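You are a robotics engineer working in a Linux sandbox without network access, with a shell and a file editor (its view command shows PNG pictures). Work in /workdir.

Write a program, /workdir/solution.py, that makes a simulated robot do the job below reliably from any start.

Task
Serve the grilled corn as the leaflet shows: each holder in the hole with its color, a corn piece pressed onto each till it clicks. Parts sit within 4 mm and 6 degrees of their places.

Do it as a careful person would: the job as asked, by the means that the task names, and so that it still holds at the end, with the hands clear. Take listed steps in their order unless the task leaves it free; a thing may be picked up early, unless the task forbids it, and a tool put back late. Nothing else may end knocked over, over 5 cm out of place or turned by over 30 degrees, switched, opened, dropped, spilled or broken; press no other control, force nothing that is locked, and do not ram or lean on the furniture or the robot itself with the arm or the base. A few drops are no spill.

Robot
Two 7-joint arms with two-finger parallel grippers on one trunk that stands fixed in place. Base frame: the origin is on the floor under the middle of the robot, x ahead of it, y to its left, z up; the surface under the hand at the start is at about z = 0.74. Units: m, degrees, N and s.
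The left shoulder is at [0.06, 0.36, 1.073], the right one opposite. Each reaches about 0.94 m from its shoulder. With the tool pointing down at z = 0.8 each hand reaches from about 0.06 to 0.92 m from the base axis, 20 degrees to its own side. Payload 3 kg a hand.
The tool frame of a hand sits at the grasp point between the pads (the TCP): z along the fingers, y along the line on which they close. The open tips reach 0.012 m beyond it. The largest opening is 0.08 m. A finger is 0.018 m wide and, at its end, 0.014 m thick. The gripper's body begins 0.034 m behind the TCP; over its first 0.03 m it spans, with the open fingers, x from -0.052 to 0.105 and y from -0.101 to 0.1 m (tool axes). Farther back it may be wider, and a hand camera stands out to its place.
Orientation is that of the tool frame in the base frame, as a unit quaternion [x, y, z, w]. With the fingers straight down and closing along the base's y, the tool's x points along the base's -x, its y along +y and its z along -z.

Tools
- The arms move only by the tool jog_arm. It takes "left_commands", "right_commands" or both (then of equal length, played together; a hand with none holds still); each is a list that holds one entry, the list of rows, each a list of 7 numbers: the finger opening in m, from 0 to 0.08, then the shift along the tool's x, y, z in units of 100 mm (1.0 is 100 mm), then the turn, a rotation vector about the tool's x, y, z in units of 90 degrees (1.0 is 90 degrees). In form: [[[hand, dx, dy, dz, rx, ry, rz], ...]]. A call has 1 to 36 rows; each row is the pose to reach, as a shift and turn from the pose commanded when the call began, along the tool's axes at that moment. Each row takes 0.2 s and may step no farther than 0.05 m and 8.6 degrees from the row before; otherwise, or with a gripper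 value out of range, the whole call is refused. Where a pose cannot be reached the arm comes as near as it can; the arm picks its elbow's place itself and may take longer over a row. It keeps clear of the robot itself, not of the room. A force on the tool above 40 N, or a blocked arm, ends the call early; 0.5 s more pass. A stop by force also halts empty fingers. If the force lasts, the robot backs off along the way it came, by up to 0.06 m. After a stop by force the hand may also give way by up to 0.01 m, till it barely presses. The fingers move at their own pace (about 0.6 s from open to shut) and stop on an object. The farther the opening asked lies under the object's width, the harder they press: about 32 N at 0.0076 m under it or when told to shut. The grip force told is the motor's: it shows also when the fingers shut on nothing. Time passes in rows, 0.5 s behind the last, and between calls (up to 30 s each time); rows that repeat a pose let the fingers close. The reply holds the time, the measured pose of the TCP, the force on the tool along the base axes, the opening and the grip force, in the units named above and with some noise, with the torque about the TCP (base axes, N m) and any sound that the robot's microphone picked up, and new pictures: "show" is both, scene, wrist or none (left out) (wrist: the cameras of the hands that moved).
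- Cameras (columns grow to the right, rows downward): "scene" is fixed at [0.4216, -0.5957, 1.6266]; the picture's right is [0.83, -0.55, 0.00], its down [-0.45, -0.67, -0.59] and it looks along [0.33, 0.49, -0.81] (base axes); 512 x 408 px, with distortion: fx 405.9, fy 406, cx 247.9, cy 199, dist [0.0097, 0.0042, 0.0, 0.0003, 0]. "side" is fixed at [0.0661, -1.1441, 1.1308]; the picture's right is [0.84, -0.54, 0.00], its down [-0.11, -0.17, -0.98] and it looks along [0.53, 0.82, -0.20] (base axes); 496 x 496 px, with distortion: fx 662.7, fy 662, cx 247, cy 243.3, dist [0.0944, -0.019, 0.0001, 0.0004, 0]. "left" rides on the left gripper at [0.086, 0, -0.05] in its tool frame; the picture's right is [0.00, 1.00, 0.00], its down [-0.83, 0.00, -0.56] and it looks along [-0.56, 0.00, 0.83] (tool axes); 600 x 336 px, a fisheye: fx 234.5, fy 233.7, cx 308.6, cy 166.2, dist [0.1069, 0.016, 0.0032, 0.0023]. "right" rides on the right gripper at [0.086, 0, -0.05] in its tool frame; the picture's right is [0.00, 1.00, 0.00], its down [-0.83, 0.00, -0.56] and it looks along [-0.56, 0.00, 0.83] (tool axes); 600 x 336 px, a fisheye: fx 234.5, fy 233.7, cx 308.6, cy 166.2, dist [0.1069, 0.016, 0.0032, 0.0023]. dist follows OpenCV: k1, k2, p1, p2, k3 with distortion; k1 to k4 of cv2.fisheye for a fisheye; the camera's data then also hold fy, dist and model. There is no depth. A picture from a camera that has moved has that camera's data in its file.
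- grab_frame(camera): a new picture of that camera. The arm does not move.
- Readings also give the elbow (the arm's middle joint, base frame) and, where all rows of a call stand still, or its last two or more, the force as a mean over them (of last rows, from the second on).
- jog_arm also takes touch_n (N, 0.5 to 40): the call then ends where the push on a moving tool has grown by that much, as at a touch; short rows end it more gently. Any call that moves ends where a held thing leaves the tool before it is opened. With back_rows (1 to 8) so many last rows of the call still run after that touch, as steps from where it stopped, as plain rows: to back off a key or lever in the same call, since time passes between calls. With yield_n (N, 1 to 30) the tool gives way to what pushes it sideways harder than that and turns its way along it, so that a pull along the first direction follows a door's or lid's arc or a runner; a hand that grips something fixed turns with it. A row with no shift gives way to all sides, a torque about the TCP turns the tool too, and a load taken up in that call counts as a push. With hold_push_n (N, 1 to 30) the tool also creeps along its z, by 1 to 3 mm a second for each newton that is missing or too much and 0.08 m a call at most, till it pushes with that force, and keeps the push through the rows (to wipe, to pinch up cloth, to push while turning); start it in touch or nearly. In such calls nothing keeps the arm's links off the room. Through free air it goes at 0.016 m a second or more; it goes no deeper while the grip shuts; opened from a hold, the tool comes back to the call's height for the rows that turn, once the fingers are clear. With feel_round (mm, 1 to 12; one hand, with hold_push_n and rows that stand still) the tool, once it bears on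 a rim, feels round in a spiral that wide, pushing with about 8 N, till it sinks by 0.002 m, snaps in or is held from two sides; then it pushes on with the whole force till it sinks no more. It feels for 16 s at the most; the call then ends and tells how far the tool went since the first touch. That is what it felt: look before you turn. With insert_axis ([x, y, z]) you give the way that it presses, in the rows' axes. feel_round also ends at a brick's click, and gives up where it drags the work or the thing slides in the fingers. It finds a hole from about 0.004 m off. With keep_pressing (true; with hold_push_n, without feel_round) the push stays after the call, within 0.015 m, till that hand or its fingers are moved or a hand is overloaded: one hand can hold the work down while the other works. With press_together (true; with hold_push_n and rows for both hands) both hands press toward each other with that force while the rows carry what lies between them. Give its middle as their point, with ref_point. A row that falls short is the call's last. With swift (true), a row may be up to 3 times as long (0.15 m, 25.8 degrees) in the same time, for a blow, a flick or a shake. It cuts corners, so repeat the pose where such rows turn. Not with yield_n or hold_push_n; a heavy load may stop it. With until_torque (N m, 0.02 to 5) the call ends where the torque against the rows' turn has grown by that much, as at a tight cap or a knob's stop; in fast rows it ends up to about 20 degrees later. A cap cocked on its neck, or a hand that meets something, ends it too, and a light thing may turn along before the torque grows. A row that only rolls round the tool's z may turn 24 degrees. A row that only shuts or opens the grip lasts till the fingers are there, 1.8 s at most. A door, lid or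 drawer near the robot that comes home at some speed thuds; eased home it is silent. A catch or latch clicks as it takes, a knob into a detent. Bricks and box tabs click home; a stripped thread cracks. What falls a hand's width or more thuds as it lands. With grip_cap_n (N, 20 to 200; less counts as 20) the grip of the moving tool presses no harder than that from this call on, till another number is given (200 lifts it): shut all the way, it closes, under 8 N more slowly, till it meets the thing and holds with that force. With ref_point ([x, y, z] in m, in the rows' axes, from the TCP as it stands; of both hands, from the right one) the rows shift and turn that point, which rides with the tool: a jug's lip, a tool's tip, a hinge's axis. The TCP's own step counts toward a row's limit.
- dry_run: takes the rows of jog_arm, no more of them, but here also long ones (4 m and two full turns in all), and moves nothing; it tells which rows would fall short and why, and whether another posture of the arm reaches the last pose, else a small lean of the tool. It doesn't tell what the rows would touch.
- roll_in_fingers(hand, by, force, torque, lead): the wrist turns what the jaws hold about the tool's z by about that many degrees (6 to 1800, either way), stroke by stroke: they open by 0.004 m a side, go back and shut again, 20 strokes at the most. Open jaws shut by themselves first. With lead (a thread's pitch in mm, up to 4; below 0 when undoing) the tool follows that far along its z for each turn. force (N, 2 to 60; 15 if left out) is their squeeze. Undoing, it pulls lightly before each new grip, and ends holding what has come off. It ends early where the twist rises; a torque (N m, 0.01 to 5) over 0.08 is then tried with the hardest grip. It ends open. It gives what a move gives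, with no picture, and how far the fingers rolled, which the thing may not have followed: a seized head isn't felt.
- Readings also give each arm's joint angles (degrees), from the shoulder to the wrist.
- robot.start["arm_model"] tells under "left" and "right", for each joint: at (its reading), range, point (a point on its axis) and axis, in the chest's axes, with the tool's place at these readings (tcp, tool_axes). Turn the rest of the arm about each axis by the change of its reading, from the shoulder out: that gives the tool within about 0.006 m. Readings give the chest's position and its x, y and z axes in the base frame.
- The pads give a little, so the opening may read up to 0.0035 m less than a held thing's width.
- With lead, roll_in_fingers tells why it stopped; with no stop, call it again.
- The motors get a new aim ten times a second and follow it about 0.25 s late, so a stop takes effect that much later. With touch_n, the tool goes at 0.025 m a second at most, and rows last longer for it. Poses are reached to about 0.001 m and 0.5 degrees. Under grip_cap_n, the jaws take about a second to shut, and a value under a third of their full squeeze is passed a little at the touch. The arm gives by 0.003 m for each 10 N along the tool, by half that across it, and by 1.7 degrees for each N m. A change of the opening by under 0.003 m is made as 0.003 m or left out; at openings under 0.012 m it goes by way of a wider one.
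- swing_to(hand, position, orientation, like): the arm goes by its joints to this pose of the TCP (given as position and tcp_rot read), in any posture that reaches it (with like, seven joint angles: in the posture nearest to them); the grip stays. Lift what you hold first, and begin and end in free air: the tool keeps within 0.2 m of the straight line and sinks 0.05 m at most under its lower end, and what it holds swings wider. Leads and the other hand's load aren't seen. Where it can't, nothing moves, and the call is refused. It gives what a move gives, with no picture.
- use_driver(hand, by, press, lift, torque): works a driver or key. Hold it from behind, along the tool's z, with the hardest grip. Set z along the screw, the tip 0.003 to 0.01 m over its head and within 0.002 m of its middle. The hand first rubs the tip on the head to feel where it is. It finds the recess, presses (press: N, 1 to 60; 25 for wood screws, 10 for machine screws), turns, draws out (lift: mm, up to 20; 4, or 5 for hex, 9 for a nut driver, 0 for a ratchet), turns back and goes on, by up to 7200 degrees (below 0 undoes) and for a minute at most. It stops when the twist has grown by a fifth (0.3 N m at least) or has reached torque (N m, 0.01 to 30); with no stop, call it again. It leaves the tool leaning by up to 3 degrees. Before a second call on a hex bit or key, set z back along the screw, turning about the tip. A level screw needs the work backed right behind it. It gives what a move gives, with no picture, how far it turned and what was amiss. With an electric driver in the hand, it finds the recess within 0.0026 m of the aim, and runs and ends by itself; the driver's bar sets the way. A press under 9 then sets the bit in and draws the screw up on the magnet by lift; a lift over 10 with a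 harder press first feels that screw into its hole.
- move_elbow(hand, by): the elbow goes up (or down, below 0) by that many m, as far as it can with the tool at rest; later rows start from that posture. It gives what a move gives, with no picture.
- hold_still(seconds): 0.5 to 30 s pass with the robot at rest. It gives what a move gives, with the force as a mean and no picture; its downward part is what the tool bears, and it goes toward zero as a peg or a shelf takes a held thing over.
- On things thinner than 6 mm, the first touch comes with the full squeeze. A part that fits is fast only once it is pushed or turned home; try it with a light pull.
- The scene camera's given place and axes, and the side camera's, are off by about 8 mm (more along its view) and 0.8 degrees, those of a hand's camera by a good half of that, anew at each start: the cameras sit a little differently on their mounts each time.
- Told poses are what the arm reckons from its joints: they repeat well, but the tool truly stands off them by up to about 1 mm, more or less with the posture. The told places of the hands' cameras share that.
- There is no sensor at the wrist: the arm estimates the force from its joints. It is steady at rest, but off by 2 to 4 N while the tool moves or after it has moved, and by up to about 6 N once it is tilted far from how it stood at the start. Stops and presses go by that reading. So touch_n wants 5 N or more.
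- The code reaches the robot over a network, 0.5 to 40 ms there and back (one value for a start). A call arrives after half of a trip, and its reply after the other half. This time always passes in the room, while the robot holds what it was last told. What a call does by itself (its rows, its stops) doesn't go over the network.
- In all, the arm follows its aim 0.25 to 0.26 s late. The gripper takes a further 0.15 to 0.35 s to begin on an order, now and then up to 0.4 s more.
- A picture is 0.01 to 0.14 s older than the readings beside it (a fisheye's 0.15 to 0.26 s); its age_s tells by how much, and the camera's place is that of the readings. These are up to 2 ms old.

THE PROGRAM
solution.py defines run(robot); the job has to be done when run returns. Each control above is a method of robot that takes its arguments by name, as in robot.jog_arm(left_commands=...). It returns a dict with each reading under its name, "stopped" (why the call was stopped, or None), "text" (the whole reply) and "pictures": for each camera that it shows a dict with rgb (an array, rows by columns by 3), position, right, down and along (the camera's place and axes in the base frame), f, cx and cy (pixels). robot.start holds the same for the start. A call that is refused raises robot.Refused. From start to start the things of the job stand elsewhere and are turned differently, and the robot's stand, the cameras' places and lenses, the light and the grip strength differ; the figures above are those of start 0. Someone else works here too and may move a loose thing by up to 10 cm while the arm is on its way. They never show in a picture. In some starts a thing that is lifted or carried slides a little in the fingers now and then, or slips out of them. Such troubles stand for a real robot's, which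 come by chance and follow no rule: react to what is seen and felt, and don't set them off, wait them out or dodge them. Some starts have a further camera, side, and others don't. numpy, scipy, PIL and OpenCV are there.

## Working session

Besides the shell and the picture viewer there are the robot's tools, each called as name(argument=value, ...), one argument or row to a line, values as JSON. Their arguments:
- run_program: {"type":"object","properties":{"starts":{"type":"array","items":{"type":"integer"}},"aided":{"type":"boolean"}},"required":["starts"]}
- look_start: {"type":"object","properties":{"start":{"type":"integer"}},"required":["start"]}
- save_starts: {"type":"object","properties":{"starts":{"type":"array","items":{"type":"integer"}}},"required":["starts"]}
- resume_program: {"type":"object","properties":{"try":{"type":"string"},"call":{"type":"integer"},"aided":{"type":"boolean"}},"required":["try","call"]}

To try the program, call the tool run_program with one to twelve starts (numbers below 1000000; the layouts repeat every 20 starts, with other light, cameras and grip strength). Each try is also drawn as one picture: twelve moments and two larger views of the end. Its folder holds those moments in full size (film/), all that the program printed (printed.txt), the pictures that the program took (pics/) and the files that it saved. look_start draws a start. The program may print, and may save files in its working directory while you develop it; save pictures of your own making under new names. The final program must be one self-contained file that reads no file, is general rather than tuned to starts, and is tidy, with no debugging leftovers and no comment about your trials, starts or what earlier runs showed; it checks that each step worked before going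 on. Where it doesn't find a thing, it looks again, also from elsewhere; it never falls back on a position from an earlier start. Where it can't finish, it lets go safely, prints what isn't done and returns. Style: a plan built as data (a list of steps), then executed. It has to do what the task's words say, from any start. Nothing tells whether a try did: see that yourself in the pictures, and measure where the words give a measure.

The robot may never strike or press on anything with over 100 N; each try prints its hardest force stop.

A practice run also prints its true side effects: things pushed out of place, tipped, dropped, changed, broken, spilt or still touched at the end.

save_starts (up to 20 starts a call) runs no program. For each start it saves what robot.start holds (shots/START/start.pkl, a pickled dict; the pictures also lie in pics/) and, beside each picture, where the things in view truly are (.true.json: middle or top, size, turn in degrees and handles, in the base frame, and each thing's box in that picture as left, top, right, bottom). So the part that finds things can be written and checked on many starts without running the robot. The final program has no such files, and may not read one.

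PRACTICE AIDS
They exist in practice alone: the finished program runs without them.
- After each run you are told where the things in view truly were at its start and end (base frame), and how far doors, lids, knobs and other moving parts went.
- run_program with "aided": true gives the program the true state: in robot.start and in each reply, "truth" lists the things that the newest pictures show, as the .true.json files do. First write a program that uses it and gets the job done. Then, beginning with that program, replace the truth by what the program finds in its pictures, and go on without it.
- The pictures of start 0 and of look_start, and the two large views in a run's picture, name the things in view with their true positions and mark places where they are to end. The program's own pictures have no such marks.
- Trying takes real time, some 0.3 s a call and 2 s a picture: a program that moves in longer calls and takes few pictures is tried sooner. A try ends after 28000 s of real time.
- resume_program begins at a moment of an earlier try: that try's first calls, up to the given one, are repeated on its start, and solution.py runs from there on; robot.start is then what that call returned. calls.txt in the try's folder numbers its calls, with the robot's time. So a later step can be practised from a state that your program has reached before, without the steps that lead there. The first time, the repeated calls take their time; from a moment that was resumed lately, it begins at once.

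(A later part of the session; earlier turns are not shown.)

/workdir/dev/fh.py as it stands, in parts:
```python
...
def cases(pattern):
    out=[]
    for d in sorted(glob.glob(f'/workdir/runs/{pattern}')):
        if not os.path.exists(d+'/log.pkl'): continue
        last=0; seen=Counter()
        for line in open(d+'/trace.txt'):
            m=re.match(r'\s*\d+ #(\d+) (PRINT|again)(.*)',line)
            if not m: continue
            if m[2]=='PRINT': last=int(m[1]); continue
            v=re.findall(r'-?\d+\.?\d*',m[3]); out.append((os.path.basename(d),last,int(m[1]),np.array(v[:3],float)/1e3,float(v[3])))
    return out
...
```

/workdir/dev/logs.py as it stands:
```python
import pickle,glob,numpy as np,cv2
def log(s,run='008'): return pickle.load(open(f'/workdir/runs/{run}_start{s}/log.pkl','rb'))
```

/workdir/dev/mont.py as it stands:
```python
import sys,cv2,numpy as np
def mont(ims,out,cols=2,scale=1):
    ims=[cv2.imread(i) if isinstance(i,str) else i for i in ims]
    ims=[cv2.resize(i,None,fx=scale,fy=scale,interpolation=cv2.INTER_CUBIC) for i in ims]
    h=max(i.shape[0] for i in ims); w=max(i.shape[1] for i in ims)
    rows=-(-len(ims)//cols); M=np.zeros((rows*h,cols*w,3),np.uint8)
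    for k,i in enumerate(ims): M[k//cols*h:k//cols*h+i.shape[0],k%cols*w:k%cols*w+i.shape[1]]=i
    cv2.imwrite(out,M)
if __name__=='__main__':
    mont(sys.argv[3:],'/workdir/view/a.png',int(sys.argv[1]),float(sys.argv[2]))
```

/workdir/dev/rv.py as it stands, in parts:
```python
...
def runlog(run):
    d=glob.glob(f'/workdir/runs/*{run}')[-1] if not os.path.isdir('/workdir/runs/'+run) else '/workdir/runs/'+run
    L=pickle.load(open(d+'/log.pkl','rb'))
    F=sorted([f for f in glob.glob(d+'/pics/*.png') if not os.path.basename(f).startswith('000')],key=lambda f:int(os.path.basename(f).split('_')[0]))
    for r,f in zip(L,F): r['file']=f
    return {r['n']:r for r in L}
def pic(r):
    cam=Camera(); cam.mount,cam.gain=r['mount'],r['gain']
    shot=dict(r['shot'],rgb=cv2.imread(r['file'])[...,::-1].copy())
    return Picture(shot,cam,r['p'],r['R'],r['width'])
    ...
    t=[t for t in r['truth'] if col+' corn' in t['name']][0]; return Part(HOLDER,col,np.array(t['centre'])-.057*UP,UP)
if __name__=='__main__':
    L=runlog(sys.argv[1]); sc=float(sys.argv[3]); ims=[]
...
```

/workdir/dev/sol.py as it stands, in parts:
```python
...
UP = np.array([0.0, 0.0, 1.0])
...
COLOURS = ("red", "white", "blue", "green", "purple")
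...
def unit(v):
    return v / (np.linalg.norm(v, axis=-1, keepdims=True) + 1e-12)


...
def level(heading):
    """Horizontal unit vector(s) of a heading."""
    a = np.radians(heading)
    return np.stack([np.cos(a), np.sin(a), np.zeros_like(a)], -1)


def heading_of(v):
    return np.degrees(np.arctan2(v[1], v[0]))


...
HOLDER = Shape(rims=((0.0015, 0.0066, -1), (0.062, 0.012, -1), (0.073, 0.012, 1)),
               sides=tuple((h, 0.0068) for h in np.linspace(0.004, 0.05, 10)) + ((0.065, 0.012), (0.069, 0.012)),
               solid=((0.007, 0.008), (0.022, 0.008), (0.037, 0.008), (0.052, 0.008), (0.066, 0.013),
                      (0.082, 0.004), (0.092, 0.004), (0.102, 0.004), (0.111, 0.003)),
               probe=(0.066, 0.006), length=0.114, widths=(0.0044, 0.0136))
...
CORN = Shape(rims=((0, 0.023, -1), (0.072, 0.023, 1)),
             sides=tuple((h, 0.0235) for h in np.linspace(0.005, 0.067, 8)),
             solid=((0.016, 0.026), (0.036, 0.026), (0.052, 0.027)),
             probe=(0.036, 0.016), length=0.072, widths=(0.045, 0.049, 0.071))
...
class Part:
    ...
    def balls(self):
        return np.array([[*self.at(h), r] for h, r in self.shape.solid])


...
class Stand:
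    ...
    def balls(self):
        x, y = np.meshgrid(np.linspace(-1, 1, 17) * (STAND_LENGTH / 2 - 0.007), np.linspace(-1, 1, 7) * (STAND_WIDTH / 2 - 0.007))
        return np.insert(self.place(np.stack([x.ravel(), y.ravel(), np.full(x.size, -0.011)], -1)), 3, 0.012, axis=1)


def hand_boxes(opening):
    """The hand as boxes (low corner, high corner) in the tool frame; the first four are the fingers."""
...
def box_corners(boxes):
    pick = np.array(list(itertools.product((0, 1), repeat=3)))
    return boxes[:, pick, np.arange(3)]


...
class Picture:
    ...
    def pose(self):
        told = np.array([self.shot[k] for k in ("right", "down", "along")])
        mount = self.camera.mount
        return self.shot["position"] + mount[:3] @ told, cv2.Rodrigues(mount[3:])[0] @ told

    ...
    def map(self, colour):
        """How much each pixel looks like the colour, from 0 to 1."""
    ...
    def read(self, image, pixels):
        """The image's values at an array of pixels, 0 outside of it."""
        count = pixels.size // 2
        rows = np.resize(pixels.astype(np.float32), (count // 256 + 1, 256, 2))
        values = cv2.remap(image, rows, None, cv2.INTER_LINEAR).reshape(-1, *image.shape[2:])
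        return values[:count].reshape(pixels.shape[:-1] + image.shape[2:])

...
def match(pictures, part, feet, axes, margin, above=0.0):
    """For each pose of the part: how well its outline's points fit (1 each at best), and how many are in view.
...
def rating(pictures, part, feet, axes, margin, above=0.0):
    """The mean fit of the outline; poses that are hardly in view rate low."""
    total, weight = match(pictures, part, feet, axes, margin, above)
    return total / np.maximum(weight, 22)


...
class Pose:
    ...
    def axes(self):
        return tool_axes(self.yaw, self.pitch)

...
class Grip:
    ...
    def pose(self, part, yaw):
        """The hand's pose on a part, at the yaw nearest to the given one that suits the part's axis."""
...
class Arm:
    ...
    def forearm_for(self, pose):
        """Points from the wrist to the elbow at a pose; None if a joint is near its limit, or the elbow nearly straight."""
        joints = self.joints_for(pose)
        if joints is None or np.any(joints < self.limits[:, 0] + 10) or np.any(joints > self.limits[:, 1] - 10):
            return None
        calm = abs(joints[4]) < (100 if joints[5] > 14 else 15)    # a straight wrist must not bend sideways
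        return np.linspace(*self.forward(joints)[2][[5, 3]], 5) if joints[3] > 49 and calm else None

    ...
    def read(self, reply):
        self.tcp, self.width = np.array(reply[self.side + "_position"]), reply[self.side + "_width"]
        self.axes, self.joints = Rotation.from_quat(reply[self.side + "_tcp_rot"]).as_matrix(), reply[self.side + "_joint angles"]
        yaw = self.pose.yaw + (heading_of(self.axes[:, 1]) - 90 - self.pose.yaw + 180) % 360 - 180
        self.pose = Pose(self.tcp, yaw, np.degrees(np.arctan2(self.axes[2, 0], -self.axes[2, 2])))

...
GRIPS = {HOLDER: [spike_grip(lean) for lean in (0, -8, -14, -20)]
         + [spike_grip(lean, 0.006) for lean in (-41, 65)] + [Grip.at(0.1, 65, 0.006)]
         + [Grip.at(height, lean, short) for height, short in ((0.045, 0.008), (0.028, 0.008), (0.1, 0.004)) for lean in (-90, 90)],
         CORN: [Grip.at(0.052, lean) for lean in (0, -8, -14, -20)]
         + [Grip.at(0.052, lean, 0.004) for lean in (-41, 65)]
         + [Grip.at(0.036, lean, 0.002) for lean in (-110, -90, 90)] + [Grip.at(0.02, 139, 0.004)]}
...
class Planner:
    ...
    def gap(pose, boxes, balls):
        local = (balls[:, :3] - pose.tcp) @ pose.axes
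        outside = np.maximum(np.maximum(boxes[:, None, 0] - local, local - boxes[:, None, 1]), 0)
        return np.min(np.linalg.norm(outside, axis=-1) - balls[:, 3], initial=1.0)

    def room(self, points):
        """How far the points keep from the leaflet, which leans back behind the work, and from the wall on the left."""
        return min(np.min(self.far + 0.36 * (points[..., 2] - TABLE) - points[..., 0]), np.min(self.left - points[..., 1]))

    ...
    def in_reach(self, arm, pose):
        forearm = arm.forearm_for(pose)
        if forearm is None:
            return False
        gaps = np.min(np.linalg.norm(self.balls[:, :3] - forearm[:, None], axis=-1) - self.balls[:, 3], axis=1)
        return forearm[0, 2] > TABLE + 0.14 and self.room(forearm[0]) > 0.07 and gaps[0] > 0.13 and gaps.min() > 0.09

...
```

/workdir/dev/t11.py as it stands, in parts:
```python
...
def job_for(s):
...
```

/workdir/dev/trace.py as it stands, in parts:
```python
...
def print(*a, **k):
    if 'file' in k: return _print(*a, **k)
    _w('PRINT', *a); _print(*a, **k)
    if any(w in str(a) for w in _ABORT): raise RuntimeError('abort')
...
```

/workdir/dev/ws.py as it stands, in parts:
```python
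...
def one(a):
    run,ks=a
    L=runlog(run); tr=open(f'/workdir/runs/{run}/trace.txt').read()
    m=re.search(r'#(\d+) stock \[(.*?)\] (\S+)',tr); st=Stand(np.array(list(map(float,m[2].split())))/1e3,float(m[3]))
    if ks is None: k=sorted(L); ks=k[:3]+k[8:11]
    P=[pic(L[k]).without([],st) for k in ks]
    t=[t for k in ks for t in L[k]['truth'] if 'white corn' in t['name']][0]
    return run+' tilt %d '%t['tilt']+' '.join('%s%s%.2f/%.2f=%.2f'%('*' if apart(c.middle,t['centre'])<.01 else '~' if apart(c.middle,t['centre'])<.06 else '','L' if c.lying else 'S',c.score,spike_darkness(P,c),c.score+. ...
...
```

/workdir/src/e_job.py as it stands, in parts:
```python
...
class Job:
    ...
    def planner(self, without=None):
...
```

run_program(
  starts=[2,3,5,6,7,8],
  aided=true,
)

```text
start 2: the program ran to its end; ended at 968 s after 420 calls; force stops 0; side effects: none; picture: runs/034_start2/film.png
truly, at the start (base frame, m): corn stand middle [0.619, -0.008, 0.763], turned -169.0 degrees; red corn holder middle [0.616, 0.4, 0.801], turned -92.0 degrees; white corn holder middle [0.732, 0.276, 0.801], turned -92.0 degrees; blue corn holder middle [0.612, 0.28, 0.801], turned -92.0 degrees; green corn holder middle [0.736, 0.396, 0.801], turned -92.0 degrees; purple corn holder middle [0.674, 0.338, 0.801], turned -92.0 degrees; grilled corn piece middle [0.739, -0.243, 0.78], turned 84.0 degrees; grilled corn piece middle [0.725, -0.375, 0.78], turned 84.0 degrees; grilled corn piece middle [0.666, -0.302, 0.78], turned 84.0 degrees; grilled corn piece middle [0.608, -0.23, 0.78], turned 84.0 degrees; grilled corn piece middle [0.608, -0.374, 0.768], turned -60.0 degrees; brown prep tray middle [0.666, -0.302, 0.745], turned -96.0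 degrees
truly, at the end (base frame, m): corn stand middle [0.619, -0.008, 0.763], turned -169.0 degrees; red corn holder middle [0.782, 0.182, 0.751], turned -136.0 degrees; white corn holder middle [0.672, 0.028, 0.812], turned -112.0 degrees; blue corn holder middle [0.623, -0.032, 0.812], turned 57.0 degrees; green corn holder middle [0.555, 0.005, 0.812], turned -130.0 degrees; purple corn holder middle [0.505, -0.048, 0.798], turned -180.0 degrees; grilled corn piece middle [0.739, -0.243, 0.78], turned 84.0 degrees; grilled corn piece middle [0.725, -0.375, 0.78], turned 84.0 degrees; grilled corn piece middle [0.666, -0.302, 0.78], turned 84.0 degrees; grilled corn piece middle [0.608, -0.23, 0.78], turned 84.0 degrees; grilled corn piece middle [0.608, -0.374, 0.768], turned -60.0 degrees; napkin middle [0.626, -0.634, 0.757], its own corners [[0.604, -0.635, 0.74], [0.558, -0.707, 0.741], [0.653, -0.636, 0.741], [0.661, -0.51, 0.743]], 23% lying open
deliver: dropped
fetch: no way was found to the red hole
fetch: no way was found to the red hole
fetch: the part slid in the fingers and was put back
deliver: dropped
deliver: dropped
fetch: the red holder lay where no grip reaches it, and was pushed aside
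fetch: the red holder lay where no grip reaches it, and was pushed aside
fetch: the red holder lay where no grip reaches it, and was pushed aside
fetch: no way was found to the red hole
fetch: no way was found to the red hole
4 holders in

start 3: the program ran to its end; ended at 1112 s after 488 calls; force stops 0; side effects: none; picture: runs/034_start3/film.png
truly, at the start (base frame, m): corn stand middle [0.623, 0.031, 0.763], turned 77.0 degrees; red corn holder middle [0.569, 0.4, 0.801], turned -76.0 degrees; white corn holder middle [0.714, 0.313, 0.801], turned -76.0 degrees; blue corn holder middle [0.598, 0.284, 0.801], turned -76.0 degrees; green corn holder middle [0.685, 0.43, 0.801], turned -76.0 degrees; purple corn holder middle [0.641, 0.357, 0.801], turned -76.0 degrees; grilled corn piece middle [0.745, -0.23, 0.78], turned 88.0 degrees; grilled corn piece middle [0.741, -0.362, 0.78], turned 88.0 degrees; grilled corn piece middle [0.677, -0.294, 0.78], turned 88.0 degrees; grilled corn piece middle [0.613, -0.225, 0.78], turned 88.0 degrees; grilled corn piece middle [0.459, -0.244, 0.764], turned 163.0 degrees; brown prep tray middle [0.677, -0.294, 0.745], turned -92.0 degrees; black prep tray middle [0.641, 0.357, 0.752], turned -76.0 degrees; napkin middle [0.626, -0.584, 0.757], its own corners [[0.604, -0.585, 0.74], [0.559, -0.657, 0.741], [0.653, -0.586, 0.741], [0.661, -0.46, 0.743]], 23% lying open
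truly, at the end (base frame, m): corn stand middle [0.623, 0.031, 0.763], turned 77.0 degrees; red corn holder middle [0.573, -0.08, 0.812], turned -122.0 degrees; white corn holder middle [0.635, -0.032, 0.812], turned -4.0 degrees; blue corn holder middle [0.599, 0.037, 0.812], turned -108.0 degrees; green corn holder middle [0.66, 0.084, 0.812], turned 90.0 degrees; purple corn holder middle [0.625, 0.153, 0.812], turned -90.0 degrees; grilled corn piece middle [0.745, -0.23, 0.78], turned 88.0 degrees; grilled corn piece middle [0.741, -0.362, 0.78], turned 88.0 degrees; grilled corn piece middle [0.677, -0.294, 0.78], turned 88.0 degrees; grilled corn piece middle [0.613, -0.225, 0.78], turned 88.0 degrees; grilled corn piece middle [0.459, -0.244, 0.764], turned 163.0 degrees; napkin middle [0.626, -0.584, 0.757], its own corners [[0.604, -0.585, 0.74], [0.559, -0.657, 0.741], [0.653, -0.586, 0.741], [0.661, -0.46, 0.743]], 23% lying open; black prep tray middle [0.62, 0.411, 0.752], turned -65.0 degrees
deliver: dropped
fetch: no way was found to the white hole
fetch: no way was found to the white hole
deliver: dropped
fetch: no way was found to the green hole
fetch: the green holder lay where no grip reaches it, and was pushed aside
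fetch: no way was found to the green hole
fetch: the white holder lay where no grip reaches it, and was pushed aside
fetch: the white holder lay where no grip reaches it, and was pushed aside
fetch: the green part is no longer where it was
5 holders in

start 5: the program ran to its end; ended at 1475 s after 646 calls; force stops 0; side effects: none; picture: runs/034_start5/film.png
truly, at the start (base frame, m): corn stand middle [0.7, 0.026, 0.763], turned 144.0 degrees; red corn holder middle [0.718, 0.414, 0.801], turned -102.0 degrees; white corn holder middle [0.811, 0.272, 0.801], turned -102.0 degrees; blue corn holder middle [0.693, 0.297, 0.801], turned -102.0 degrees; green corn holder middle [0.835, 0.39, 0.801], turned -102.0 degrees; purple corn holder middle [0.764, 0.343, 0.801], turned -102.0 degrees; grilled corn piece middle [0.823, -0.202, 0.78], turned 94.0 degrees; grilled corn piece middle [0.832, -0.333, 0.78], turned 94.0 degrees; grilled corn piece middle [0.762, -0.272, 0.78], turned 94.0 degrees; grilled corn piece middle [0.692, -0.21, 0.78], turned 94.0 degrees; grilled corn piece middle [0.719, -0.348, 0.768], turned 78.0 degrees; brown prep tray middle [0.762, -0.272, 0.745], turned -86.0 degrees; napkin middle [0.726, -0.584, 0.757], its own corners [[0.704, -0.585, 0.74], [0.659, -0.657, 0.741], [0.753, -0.586, 0.741], [0.761, -0.46, 0.743]], 23% lying open; black prep tray middle [0.764, 0.343, 0.752], turned -102.0 degrees
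truly, at the end (base frame, m): corn stand middle [0.7, 0.026, 0.763], turned 144.0 degrees; red corn holder middle [0.813, 0.062, 0.751], turned -134.0 degrees; white corn holder middle [0.764, 0.011, 0.812], turned 168.0 degrees; blue corn holder middle [0.685, 0.006, 0.812], turned -20.0 degrees; green corn holder middle [0.666, 0.081, 0.812], turned -128.0 degrees; purple corn holder middle [0.589, 0.076, 0.812], turned 17.0 degrees; grilled corn piece middle [0.823, -0.202, 0.78], turned 94.0 degrees; grilled corn piece middle [0.832, -0.333, 0.78], turned 94.0 degrees; grilled corn piece middle [0.762, -0.272, 0.78], turned 94.0 degrees; grilled corn piece middle [0.692, -0.21, 0.78], turned 94.0 degrees; grilled corn piece middle [0.719, -0.348, 0.768], turned 78.0 degrees; napkin middle [0.726, -0.584, 0.757], its own corners [[0.704, -0.585, 0.74], [0.659, -0.657, 0.741], [0.753, -0.586, 0.741], [0.761, -0.46, 0.743]], 23% lying open
deliver: dropped
fetch: the red holder lay where no grip reaches it, and was pushed aside
fetch: the red holder lay where no grip reaches it, and was pushed aside
fetch: the red holder lay where no grip reaches it, and was pushed aside
fetch: no way was found to the red hole
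deliver: dropped
fetch: the fingers closed to 0.0215 m on the white part
deliver: dropped
fetch: the blue holder lay where no grip reaches it, and was pushed aside
deliver: dropped
fetch: the purple part is not between the fingers
fetch: no way was found to the red hole
fetch: no way was found to the red hole
fetch: no way was found to the red hole
4 holders in

start 6: the program ran to its end; ended at 796 s after 336 calls; force stops 0; side effects: none; picture: runs/034_start6/film.png
truly, at the start (base frame, m): corn stand middle [0.61, -0.005, 0.763], turned 83.0 degrees; red corn holder middle [0.579, 0.347, 0.801], turned -85.0 degrees; white corn holder middle [0.709, 0.239, 0.801], turned -85.0 degrees; blue corn holder middle [0.59, 0.228, 0.801], turned -85.0 degrees; green corn holder middle [0.698, 0.358, 0.801], turned -85.0 degrees; purple corn holder middle [0.644, 0.293, 0.801], turned -85.0 degrees; grilled corn piece middle [0.702, -0.248, 0.78], turned 98.0 degrees; grilled corn piece middle [0.721, -0.379, 0.78], turned 98.0 degrees; grilled corn piece middle [0.647, -0.323, 0.78], turned 98.0 degrees; grilled corn piece middle [0.572, -0.267, 0.78], turned 98.0 degrees; grilled corn piece middle [0.613, -0.4, 0.768], turned 54.0 degrees; brown prep tray middle [0.647, -0.323, 0.745], turned -82.0 degrees; black prep tray middle [0.644, 0.293, 0.752], turned -85.0 degrees
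truly, at the end (base frame, m): corn stand middle [0.61, -0.005, 0.763], turned 83.0 degrees; red corn holder middle [0.57, -0.121, 0.812], turned 54.0 degrees; white corn holder middle [0.737, 0.037, 0.752], turned 92.0 degrees; blue corn holder middle [0.586, -0.001, 0.812], turned -90.0 degrees; green corn holder middle [0.643, 0.051, 0.812], turned -112.0 degrees; purple corn holder middle [0.601, 0.117, 0.812], turned -103.0 degrees; grilled corn piece middle [0.702, -0.248, 0.78], turned 98.0 degrees; grilled corn piece middle [0.721, -0.379, 0.78], turned 98.0 degrees; grilled corn piece middle [0.647, -0.323, 0.78], turned 98.0 degrees; grilled corn piece middle [0.572, -0.267, 0.78], turned 98.0 degrees; grilled corn piece middle [0.613, -0.4, 0.768], turned 54.0 degrees; napkin middle [0.626, -0.634, 0.757], its own corners [[0.604, -0.635, 0.74], [0.559, -0.707, 0.741], [0.653, -0.636, 0.741], [0.661, -0.51, 0.743]], 23% lying open
deliver: dropped
deliver: dropped
fetch: no way was found to the white hole
4 holders in

start 7: the program ran to its end; ended at 1862 s after 830 calls; force stops 0; side effects: none; picture: runs/034_start7/film.png
truly, at the start (base frame, m): corn stand middle [0.606, -0.098, 0.763], turned -168.0 degrees; red corn holder middle [0.598, 0.305, 0.801], turned -88.0 degrees; white corn holder middle [0.722, 0.189, 0.801], turned -88.0 degrees; blue corn holder middle [0.602, 0.185, 0.801], turned -88.0 degrees; green corn holder middle [0.718, 0.309, 0.801], turned -88.0 degrees; purple corn holder middle [0.66, 0.247, 0.801], turned -88.0 degrees; grilled corn piece middle [0.737, -0.291, 0.78], turned 87.0 degrees; grilled corn piece middle [0.731, -0.423, 0.78], turned 87.0 degrees; grilled corn piece middle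 [0.668, -0.354, 0.78], turned 87.0 degrees; grilled corn piece middle [0.605, -0.285, 0.78], turned 87.0 degrees; grilled corn piece middle [0.574, -0.396, 0.768], turned 72.0 degrees; brown prep tray middle [0.668, -0.354, 0.745], turned -93.0 degrees
truly, at the end (base frame, m): corn stand middle [0.606, -0.098, 0.763], turned -168.0 degrees; red corn holder middle [0.728, -0.098, 0.812], turned -159.0 degrees; white corn holder middle [0.66, -0.061, 0.812], turned -133.0 degrees; blue corn holder middle [0.611, -0.122, 0.812], turned -112.0 degrees; green corn holder middle [0.541, -0.086, 0.812], turned 115.0 degrees; purple corn holder middle [0.493, -0.148, 0.812], turned -162.0 degrees; grilled corn piece middle [0.737, -0.291, 0.78], turned 87.0 degrees; grilled corn piece middle [0.731, -0.423, 0.78], turned 87.0 degrees; grilled corn piece middle [0.668, -0.354, 0.78], turned 87.0 degrees; grilled corn piece middle [0.605, -0.285, 0.78], turned 87.0 degrees; grilled corn piece middle [0.574, -0.396, 0.768], turned 72.0 degrees
deliver: dropped
fetch: no way was found to the red hole
fetch: no way was found to the red hole
deliver: dropped
fetch: the white part is no longer where it was
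fetch: the white holder lay where no grip reaches it, and was pushed aside
fetch: the white holder lay where no grip reaches it, and was pushed aside
fetch: the white holder lay where no grip reaches it, and was pushed aside
fetch: the white holder lay where no grip reaches it, and was pushed aside
fetch: the white part is no longer where it was
deliver: dropped
fetch: the fingers closed to 0.0000 m on the purple part
deliver: dropped
fetch: the fingers closed to 0.0216 m on the white part
5 holders in

start 8: the program ran to its end; ended at 958 s after 457 calls; force stops 0; side effects: none; picture: runs/034_start8/film.png
truly, at the start (base frame, m): corn stand middle [0.622, -0.022, 0.763], turned 106.0 degrees; red corn holder middle [0.607, 0.374, 0.801], turned -94.0 degrees; white corn holder middle [0.719, 0.246, 0.801], turned -94.0 degrees; blue corn holder middle [0.599, 0.255, 0.801], turned -94.0 degrees; green corn holder middle [0.727, 0.366, 0.801], turned -94.0 degrees; purple corn holder middle [0.663, 0.31, 0.801], turned -94.0 degrees; grilled corn piece middle [0.734, -0.274, 0.78], turned 90.0 degrees; grilled corn piece middle [0.734, -0.406, 0.78], turned 90.0 degrees; grilled corn piece middle [0.668, -0.34, 0.78], turned 90.0 degrees; grilled corn piece middle [0.602, -0.274, 0.78], turned 90.0 degrees; grilled corn piece middle [0.493, -0.335, 0.764], turned -100.0 degrees; black prep tray middle [0.663, 0.31, 0.752], turned -94.0 degrees; brown prep tray middle [0.668, -0.34, 0.745], turned -90.0 degrees; corn leaflet middle [0.908, -0.079, 0.873], turned -91.0 degrees
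truly, at the end (base frame, m): corn stand middle [0.622, -0.022, 0.763], turned 106.0 degrees; red corn holder middle [0.63, -0.144, 0.812], turned -43.0 degrees; white corn holder middle [0.662, -0.072, 0.812], turned -135.0 degrees; blue corn holder middle [0.597, -0.028, 0.812], turned -104.0 degrees; green corn holder middle [0.803, 0.144, 0.752], turned -86.0 degrees; purple corn holder middle [0.565, 0.088, 0.812], turned -124.0 degrees; grilled corn piece middle [0.734, -0.274, 0.78], turned 90.0 degrees; grilled corn piece middle [0.734, -0.406, 0.78], turned 90.0 degrees; grilled corn piece middle [0.668, -0.34, 0.78], turned 90.0 degrees; grilled corn piece middle [0.602, -0.274, 0.78], turned 90.0 degrees; grilled corn piece middle [0.493, -0.335, 0.764], turned -100.0 degrees; napkin middle [0.626, -0.634, 0.757], its own corners [[0.604, -0.635, 0.74], [0.558, -0.707, 0.741], [0.653, -0.636, 0.741], [0.661, -0.51, 0.743]], 23% lying open
deliver: dropped
deliver: dropped
fetch: the blue holder lay where no grip reaches it, and was pushed aside
deliver: dropped
fetch: the green holder lay where no grip reaches it, and was pushed aside
fetch: no green part is in sight
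4 holders in
```

```bash
cd /workdir; f() { grep -vE "corn@" runs/034_start$1/trace.txt | grep -vE "^ +[a-z]+@\[[^]]*801\. *\]" | grep -E "PUSH|DROP|^ +[a-z]+@.* L|PRINT f" | sed -E 's/ +/ /g; s/ tilt.*//' | cut -c1-110 ; }; for s in 2 5 6 8; do echo == $s; f $s; done; grep purple runs/034_start2/trace.txt | tail -8 | cut -c1-150
```

```text
== 2
 120 #55 !! DROP red [708.2 96.4 899.4]
 red@[758.2 128.9 751.3] L16 sc 0.91 err [ 1.2 -0.1 -0.7]
 164 #78 PUSH None
 164 #78 PRINT fetch: no way was found to the red hole
 red@[758.2 128.7 751.3] L16 sc 0.90 err [ 1.2 -0.3 -0.7]
 237 #99 PUSH None
 237 #99 PRINT fetch: no way was found to the red hole
 318 #134 PRINT fetch: the part slid in the fingers and was put back
 red@[758.4 128.9 751.3] L16 sc 0.89 err [ 1.4 -0.1 -0.7]
 395 #171 !! DROP blue [615.7 213. 900.7]
 red@[758.5 128.8 751.3] L15 sc 0.86 err [ 1.5 -0.2 -0.7]
 blue@[632.6 210.5 751.3] L-7 sc 0.91 err [ 0.6 -0.5 -0.7]
 611 #285 !! DROP purple [542.7 32.5 985.1]
 red@[758. 128.8 751.3] L16 sc 0.89 err [ 1. -0.2 -0.7]
 660 #308 PUSH ('left', array([708.1, 87.2, 757.3]), array([707. , 167.2, 757.3]), -68)
 691 #316 PRINT fetch: the red holder lay where no grip reaches it, and was pushed aside
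 red@[759.6 144.4 751.3] L-45 sc 0.76 err [ 0.6 -0.6 0.3]
 736 #340 PUSH ('left', array([746.7, 111.3, 757.3]), array([717.5, 222.5, 757.3]), 10)
 765 #346 PRINT fetch: the red holder lay where no grip reaches it, and was pushed aside
 red@[768.7 159.8 751.3] L-58 sc 0.91 err [ 1.7 -0.2 0.3]
 806 #368 PUSH ('left', array([751.4, 123.9, 757.3]), array([748.2, 223.8, 757.3]), -19)
 832 #374 PRINT fetch: the red holder lay where no grip reaches it, and was pushed aside
 red@[783.3 181.4 751.3] L-74 sc 0.93 err [ 1.3 -0.6 0.3]
 874 #394 PUSH None
 874 #394 PRINT fetch: no way was found to the red hole
 red@[783.5 181.6 751.3] L-73 sc 0.92 err [ 1.5 -0.4 0.3]
 941 #418 PUSH None
 941 #418 PRINT fetch: no way was found to the red hole
== 5
 118 #53 !! DROP red [742.3 220.9 975.7]
 red@[811.6 78.4 751.3] L-47 sc 0.79 err [-1.4 0.4 -0.7]
 161 #75 PUSH ('left', array([782.3, 67.7, 757.3]), array([761.7, 155.3, 757.3]), 38)
 200 #81 PRINT fetch: the red holder lay where no grip reaches it, and was pushed aside
 red@[811.4 82.7 752.7] L-63 sc 0.86 err [-1.6 0.7 1.7]
 248 #105 PUSH ('left', array([780.3, 80.6, 760.3]), array([784.8, 170.5, 760.3]), 9)
 289 #112 PRINT fetch: the red holder lay where no grip reaches it, and was pushed aside
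 red@[812.6 85.1 751.3] L-77 sc 0.76 err [-1.4 0.1 0.3]
 330 #133 PUSH ('left', array([818.2, 153.7, 757.3]), array([759.8, 99. , 757.3]), -15)
 371 #139 PRINT fetch: the red holder lay where no grip reaches it, and was pushed aside
 red@[812.9 62.5 751.3] L-16 sc 0.77 err [-0.1 0.5 0.3]
 413 #161 PUSH None
 413 #161 PRINT fetch: no way was found to the red hole
 462 #175 !! DROP white [789.3 161.3 899.7]
 red@[812.9 61.5 751.3] L-17 sc 0.82 err [-0.1 -0.5 0.3]
 white@[772.9 164.9 751.3] L168 sc 0.68 err [-0.1 -0.1 -0.7]
 593 #232 PRINT fetch: the fingers closed to 0.0215 m on the white part
 red@[812.7 61.3 751.3] L-17 sc 0.83 err [-0.3 -0.7 0.3]
 white@[555.1 231.1 751.3] L97 sc 0.88 err [-0.9 1.1 -0.7]
 751 #316 !! DROP blue [689.6 238.6 899.6]
 red@[812.5 61.1 751.3] L-17 sc 0.75 err [-0.5 -0.9 0.3]
 blue@[666. 150.2 751.3] L-38 sc 0.80 err [-1. 0.2 -0.7]
 790 #339 PUSH ('left', array([727.5, 102.2, 757.3]), array([613.2, 191.3, 757.3]), 54)
 840 #347 PRINT fetch: the blue holder lay where no grip reaches it, and was pushed aside
 red@[812.8 61.3 751.3] L-17 sc 0.83 err [-0.2 -0.7 0.3]
 blue@[558.5 238.9 751.3] L-46 sc 0.93 err [-1.5 0.9 0.3]
 1074 #474 !! DROP purple [714.4 271.4 900.2]
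 red@[812.8 61.3 751.3] L-17 sc 0.84 err [-0.2 -0.7 0.3]
 purple@[759.9 274.5 759.2] L-22 sc 0.91 err [-1.1 -1.5 4.2]
 1164 #509 PRINT fetch: the purple part is not between the fingers
 red@[812.7 61.1 751.3] L-17 sc 0.75 err [-0.3 -0.9 0.3]
 purple@[760.9 274.9 758.9] L-23 sc 0.91 err [-1.1 -1.1 3.9]
 1336 #598 PUSH None
 1336 #598 PRINT fetch: no way was found to the red hole
 red@[812.3 62.2 751.6] L-18 sc 0.79 err [-0.7 0.2 0.6]
 1390 #620 PUSH None
 1390 #620 PRINT fetch: no way was found to the red hole
 red@[812.5 62.2 751.3] L-18 sc 0.78 err [-0.5 0.2 0.3]
 1450 #644 PUSH None
 1450 #644 PRINT fetch: no way was found to the red hole
== 6
 119 #54 !! DROP white [670.9 97.1 899.7]
 324 #127 !! DROP red [573.7 83. 899.8]
 red@[462.7 107.6 751.3] L175 sc 0.84 err [-0.3 -0.4 -0.7]
 white@[745.2 30.6 751.3] L-37 sc 0.70 err [ 8.2 -6.4 -0.7]
 624 #285 PUSH None
 624 #285 PRINT fetch: no way was found to the white hole
== 8
 115 #54 !! DROP red [614.3 210.5 974.6]
 red@[488.7 250.9 754. ] L170 sc 0.86 err [-2.3 -0.1 2. ]
 329 #171 !! DROP blue [599.1 129.3 899.3]
 blue@[599.8 194.2 751.3] L177 sc 0.91 err [-0.2 2.2 -0.7]
 376 #194 PUSH ('left', array([673.7, 174.7, 757.3]), array([569.2, 208.9, 757.3]), 88)
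 409 #201 PRINT fetch: the blue holder lay where no grip reaches it, and was pushed aside
 blue@[524.6 230.6 751.3] L171 sc 0.91 err [-0.4 1.6 -0.7]
 575 #293 !! DROP green [687.4 244.6 985.9]
 green@[774.6 216.1 756. ] L-15 sc 0.93 err [-1.4 0.1 2. ]
 613 #315 PUSH ('left', array([734.6, 256.9, 773.7]), array([734.4, 176.9, 773.7]), -9)
 645 #322 PRINT fetch: the green holder lay where no grip reaches it, and was pushed aside
 825 #403 PRINT fetch: no green part is in sight
            purple@[675.1 334.9 801. ] sc 0.91 err [ 1.1 -1.1  0. ] tilt 0/0
            purple@[675.2 335.  801. ] sc 0.93 err [ 1.2 -0.   0. ] tilt 0/0
  590 #273 TRANSFER left purple lean 0 pick yaw -2 pitch 0 -> purple [505.5 -56.  812.2] 
  597 #276   sight purple@[673.1 334.4 801. ] sc 0.83 err [-0.9 -0.6  0. ] tilt 0/0 shift [-2.1 -0.6  0. ]
  602 #280   there purple@[674.6 333.8 801. ] sc 0.55 err [ 0.6 -1.2  0. ] tilt 0/0 [ 1.5 -0.6  0. ]
  606 #283   held purple@[672.6 333.2 840.5] sc 0.91 err [-1.4 -1.8  0.5] tilt 0/0 dfoot [-0.8 -1.5 -0.9] dlean 0.4 NOM err [-1.8 -0.3 -0.4] tilt 0/0 
  611 #285    !! DROP purple [542.7  32.5 985.1]
  629 #294   seated purple@[506.2 -56.5 812.2] sc 0.54 err [ 1.2 -8.5 14.2] tilt 84/0 shift [ 0.6 -0.9  0. ] 0.98
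```

```bash
cd /workdir/dev; cat > ss.py <<'EOF'
# seated check: scores of true and false cases, whole outline against head only
from rv import *
import re
from multiprocessing import Pool
HEAD=replace(HOLDER,rims=HOLDER.rims[1:],sides=HOLDER.sides[-2:])
def one(d):
    out=[]
    try: L=runlog(os.path.basename(d))
    except Exception: return out
    N=sorted(L)
    for line in open(d+'/trace.txt'):
        m=re.match(r'\s*\d+ #(\d+) +seated (\w+)@\[(.*?)\] sc (\S+) err \[(.*?)\] tilt (\S+)/.* (\S+)$',line)
        if not m or m[2]=='corn' or int(m[1]) not in L: continue
        n=int(m[1]); e=np.array(m[5].split(),float); ok=np.abs(e).max()<6 and m[6]=='0'
        own=any(t=='seated' for t,_ in L[n]['notes']); ks=[n] if own else N[N.index(n)-1:N.index(n)+1]
        if float(m[4])<.3 and not ok: continue
        if ok and own and m[2]!='white' and n%4: continue
        P=[pic(L[k]) for k in ks]; c=np.array(m[3].split(),float)/1e3; p=Part(HEAD,m[2],c-.057*UP,UP)
        out.append((ok,m[2]=='white',own,float(m[4]),rating(P,p,p.foot[None],UP[None],3.0)[0],float(m[7]),os.path.basename(d),n))
    return out
if __name__=='__main__':
    with Pool(2) as p: R=sum(p.map(one,sorted(glob.glob('/workdir/runs/02[0-9]_*')+glob.glob('/workdir/runs/03[34]_*'))),[])
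    for w in (False,True):
      for own in (True,False):
        A=np.array([r[3:6] for r in R if r[0] and r[1]==w and r[2]==own])
        if len(A): print('true white',w,'close',own,len(A),'score',np.percentile(A[:,0],[0,2,10,50]),'head',np.percentile(A[:,1],[0,2,10,50]),'fill',np.percentile(A[:,2],[0,2,10,50]))
    for r in R:
        if not r[0]: print('false',r[1:3],np.array(r[3:6]),r[6:])
EOF
OMP_NUM_THREADS=1 python3 ss.py
```

```text
true white False close True 84 score [0.53 0.68 0.71 0.72] head [0.53 0.54 0.59 0.6 ] fill [0.71 0.88 0.94 0.95]
true white True close True 78 score [0.71 0.74 0.77 0.81] head [0.59 0.62 0.67 0.75] fill [0.22 0.37 0.44 0.76]
false (True, False) [ 0.43 -0.08  0.  ] ('021_start16', 130)
false (False, False) [ 0.45 -0.    0.  ] ('021_start19', 155)
false (False, False) [ 0.44 -0.03  0.02] ('022_start0', 275)
false (False, False) [0.48 0.04 0.01] ('022_start14', 146)
false (False, False) [ 0.32 -0.26  0.  ] ('022_start2', 155)
false (True, True) [0.46 0.3  0.75] ('023_start12', 711)
false (True, False) [0.76 0.62 0.35] ('023_start12', 718)
false (False, False) [ 0.31 -0.09  0.  ] ('023_start15', 528)
false (False, False) [ 0.31 -0.08  0.  ] ('023_start15', 552)
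false (False, False) [ 0.32 -0.05  0.  ] ('023_start15', 573)
false (False, False) [ 0.32 -0.07  0.  ] ('023_start15', 597)
false (False, False) [ 0.32 -0.07  0.  ] ('023_start15', 621)
false (False, False) [ 0.31 -0.07  0.  ] ('023_start15', 843)
false (False, False) [ 0.3 -0.1  0. ] ('023_start15', 889)
false (False, False) [0.46 0.   0.  ] ('029_start12', 275)
false (False, False) [ 0.36 -0.16  0.  ] ('029_start17', 190)
false (False, False) [ 0.37 -0.16  0.06] ('029_start3', 86)
false (True, False) [ 0.42 -0.07  0.05] ('029_start6', 61)
false (True, False) [ 0.45 -0.01  0.  ] ('033_start0', 208)
false (False, False) [ 0.3  -0.28  0.  ] ('033_start2', 412)
false (True, False) [ 0.32 -0.24  0.  ] ('033_start3', 65)
false (True, False) [ 0.34 -0.22  0.  ] ('033_start3', 110)
false (False, False) [ 0.37 -0.16  0.08] ('033_start3', 212)
false (False, False) [ 0.38 -0.14  0.06] ('033_start3', 248)
false (False, False) [ 0.37 -0.16  0.11] ('033_start3', 267)
false (False, False) [ 0.38 -0.13  0.07] ('033_start3', 323)
false (False, False) [ 0.37 -0.16  0.09] ('033_start3', 375)
false (False, False) [ 0.37 -0.16  0.02] ('033_start3', 414)
false (False, False) [ 0.37 -0.15  0.06] ('033_start3', 665)
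false (False, False) [ 0.32 -0.25  0.01] ('033_start4', 276)
false (False, False) [ 0.31 -0.27  0.01] ('033_start4', 359)
false (False, False) [0.54 0.31 0.98] ('034_start2', 294)
false (True, False) [ 0.34 -0.22  0.  ] ('034_start3', 63)
false (True, False) [ 0.32 -0.25  0.  ] ('034_start3', 82)
false (True, False) [ 0.33 -0.23  0.  ] ('034_start3', 270)
false (True, False) [ 0.33 -0.23  0.  ] ('034_start3', 299)
false (False, False) [ 0.36 -0.18  0.  ] ('034_start5', 481)
false (False, False) [ 0.37 -0.15  0.  ] ('034_start5', 514)
false (True, False) [ 0.39 -0.11  0.02] ('034_start6', 65)
false (False, False) [ 0.39 -0.13  0.15] ('034_start6', 136)
false (True, False) [ 0.39 -0.11  0.04] ('034_start6', 293)
false (False, False) [ 0.33 -0.22  0.  ] ('034_start7', 371)
false (False, False) [ 0.32 -0.25  0.  ] ('034_start7', 402)
```

```bash
cd /workdir/dev; cat > why.py <<'EOF'
# why.py RUN:call:colour ... : why a lying holder has no pick
from ev import *
import re,t11
def state(run,call):
    job=t11.job_for(int(run.split('start')[1])%20); job.planner(); T=open(f'/workdir/runs/{run}/trace.txt').read().split('\n')
    i=[i for i,l in enumerate(T) if f'#{call} again' in l][0]; v=re.findall(r'-?\d+\.?\d*',T[i].split('again')[1])
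    job.stand=Stand(np.array(v[:3],float)/1e3,float(v[3]),COLOURS); job.loose=[p for p in job.loose if p.shape is CORN]
    for l in T[i+1:]:
        m=re.match(r'\s+(\w+)@\[(.*?)\]( L\S+)?',l)
        if not m: break
        if m[1]=='corn': continue
        c=np.array(m[2].split(),float)/1e3; ax=unit(level(float(m[3][2:]))+.08*UP) if m[3] else UP; job.loose.append(Part(HOLDER,m[1],c-.057*ax,ax,.9))
    job.done[HOLDER]=set(COLOURS)-{p.colour for p in job.loose}; return job
if __name__=='__main__':
  for a in sys.argv[1:]:
    run,call,col=a.split(':'); job=state(run,call); part=[p for p in job.loose if p.colour==col][0]; pl=job.planner(part)
    print(a,part.middle,'%.0f'%heading_of(part.axis),'far %.3f'%pl.far,job.done[HOLDER])
    for g in GRIPS[HOLDER][4:]:
        for yaw in (0,180):
            p=g.pose(part,heading_of(part.axis)+yaw)
            if not -43<p.pitch<68: continue
            B=hand_boxes(.03); C=p.tcp+box_corners(B)@p.axes.T
            print('  lean %d h %.3f yaw %.0f p %.0f'%(g.lean,(p.tcp-part.foot)@part.axis,(p.yaw+180)%360-180,p.pitch),'stand %.1f tall %.1f room %.1f'%(1e3*pl.gap(p,B,pl.balls[:119]),1e3*pl.gap(p,B,pl.balls[119:]),1e3*(pl.room(C)+.01)),'reach',[int(any(pl.in_reach(arm,replace(p,yaw=p.yaw+k)) for k in (0,-360,360))) for arm in job.arms],[int(any(arm.forearm_for(replace(p,yaw=p.yaw+k)) is not None for k in (0,-360,360))) for arm in job.arms])
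EOF
python3 why.py 034_start2:78:red 034_start5:75:red 034_start5:161:red 034_start8:315:green 034_start6:285:white | grep -vE "(stand|tall|room) -([2-9][0-9]|1[0-9][0-9])\."
```

```text
034_start2:78:red [0.76 0.13 0.75] 16 far 0.784 set()
  lean -90 h 0.045 yaw 16 p -5 stand 0.5 tall 30.5 room 16.9 reach [1, 0] [1, 0]
  lean -90 h 0.028 yaw 16 p -5 stand -1.1 tall 34.9 room 32.7 reach [1, 0] [1, 0]
  lean 90 h 0.028 yaw -164 p 5 stand -1.1 tall 34.9 room -16.7 reach [1, 0] [1, 0]
034_start5:75:red [0.81 0.08 0.75] -47 far 0.870 set()
  lean -90 h 0.045 yaw -47 p -5 stand 2.7 tall 81.9 room 9.1 reach [1, 0] [1, 0]
  lean 90 h 0.045 yaw 133 p 5 stand 2.7 tall 81.9 room 9.1 reach [0, 0] [0, 0]
  lean -90 h 0.028 yaw -47 p -5 stand 1.3 tall 66.9 room 20.2 reach [1, 0] [1, 0]
  lean 90 h 0.028 yaw 133 p 5 stand 1.3 tall 66.9 room 20.2 reach [0, 0] [0, 0]
034_start5:161:red [0.81 0.06 0.75] -16 far 0.871 set()
  lean -90 h 0.045 yaw -16 p -5 stand -12.0 tall 85.3 room 48.8 reach [1, 0] [1, 0]
  lean 90 h 0.045 yaw 164 p 5 stand -12.0 tall 85.3 room -0.6 reach [1, 0] [1, 0]
  lean -90 h 0.028 yaw -16 p -5 stand -12.0 tall 84.3 room 64.6 reach [1, 0] [1, 0]
  lean 90 h 0.028 yaw 164 p 5 stand -12.0 tall 84.3 room 15.2 reach [1, 0] [1, 0]
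  lean -90 h 0.100 yaw -16 p -5 stand 2.1 tall 106.1 room -4.1 reach [0, 0] [0, 0]
034_start8:315:green [0.77 0.22 0.76] -15 far 0.769 {'red', 'white', 'blue'}
  lean -41 h 0.095 yaw -15 p 44 stand 135.2 tall 144.4 room -217.2 reach [0, 0] [0, 0]
  lean -90 h 0.045 yaw -15 p -5 stand 64.2 tall 51.3 room -12.9 reach [1, 0] [1, 0]
  lean -90 h 0.028 yaw -15 p -5 stand 49.4 tall 50.2 room 3.0 reach [1, 0] [1, 0]Traceback (most recent call last):
  File "/workdir/dev/why.py", line 16, in <module>
    run,call,col=a.split(':'); job=state(run,call); part=[p for p in job.loose if p.colour==col][0]; pl=job.planner(part)
                                   ~~~~~^^^^^^^^^^
  File "/workdir/dev/why.py", line 6, in state
    i=[i for i,l in enumerate(T) if f'#{call} again' in l][0]; v=re.findall(r'-?\d+\.?\d*',T[i].split('again')[1])
      ~~~~~~~~~~~~~~~~~~~~~~~~~~~~~~~~~~~~~~~~~~~~~~~~~~~~^^^
IndexError: list index out of range
```

```bash
cd /workdir; ls; ls dev; wc -l src/*.py; diff <(cat src_033/*.py) <(cat src/*.py) | wc -l
```

```text
__pycache__
dev
pics
runs
shots
solution.py
src
src_033
src_v1
start0
view
aided1.py
base.py
build.sh
cal.pkl
cam.py
chk.py
crop.py
dropdata.py
drophook.py
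e.py
ev.py
fh.pkl
fh.py
fh2.py
fh3.py
fh4.py
fh5.py
final.py
he.pkl
he.py
he2.py
he3.py
he4.py
held.pkl
helddata.py
holderdrop.py
hv.py
knockhook.py
lay.py
logs.py
lv.py
m1.py
m2.py
m3.py
m4.py
mc.py
mc2.pkl
mc2.py
mc3.py
mc4.py
mont.py
rv.py
slidehook.py
sol.py
solution_025.py
solution_030.py
solution_032.py
ss.py
st.py
sub.py
summ.py
summ.sh
t1.py
t10.py
t11.py
t12.py
t13.py
t14.py
t15.py
t16.py
t17.py
t18.py
t19.py
t2.py
t20.py
t21.py
t22.py
t23.py
t23b.py
t24.py
t25.py
t26.py
t27.py
t28.py
t29.py
t3.py
t30.py
t31.py
t32.py
t33.py
t34.py
t35.py
t36.py
t37.py
t38.py
t4.py
t5.py
t6.py
t7.py
t8.py
t9.py
trace.py
u212.py
u212b.py
u212c.py
ul.py
wd.py
why.py
ws.py
x1.py
  200 src/a_head.py
  517 src/b_vision.py
  241 src/c_arm.py
  152 src/d_plan.py
  567 src/e_job.py
 1677 total
122
```

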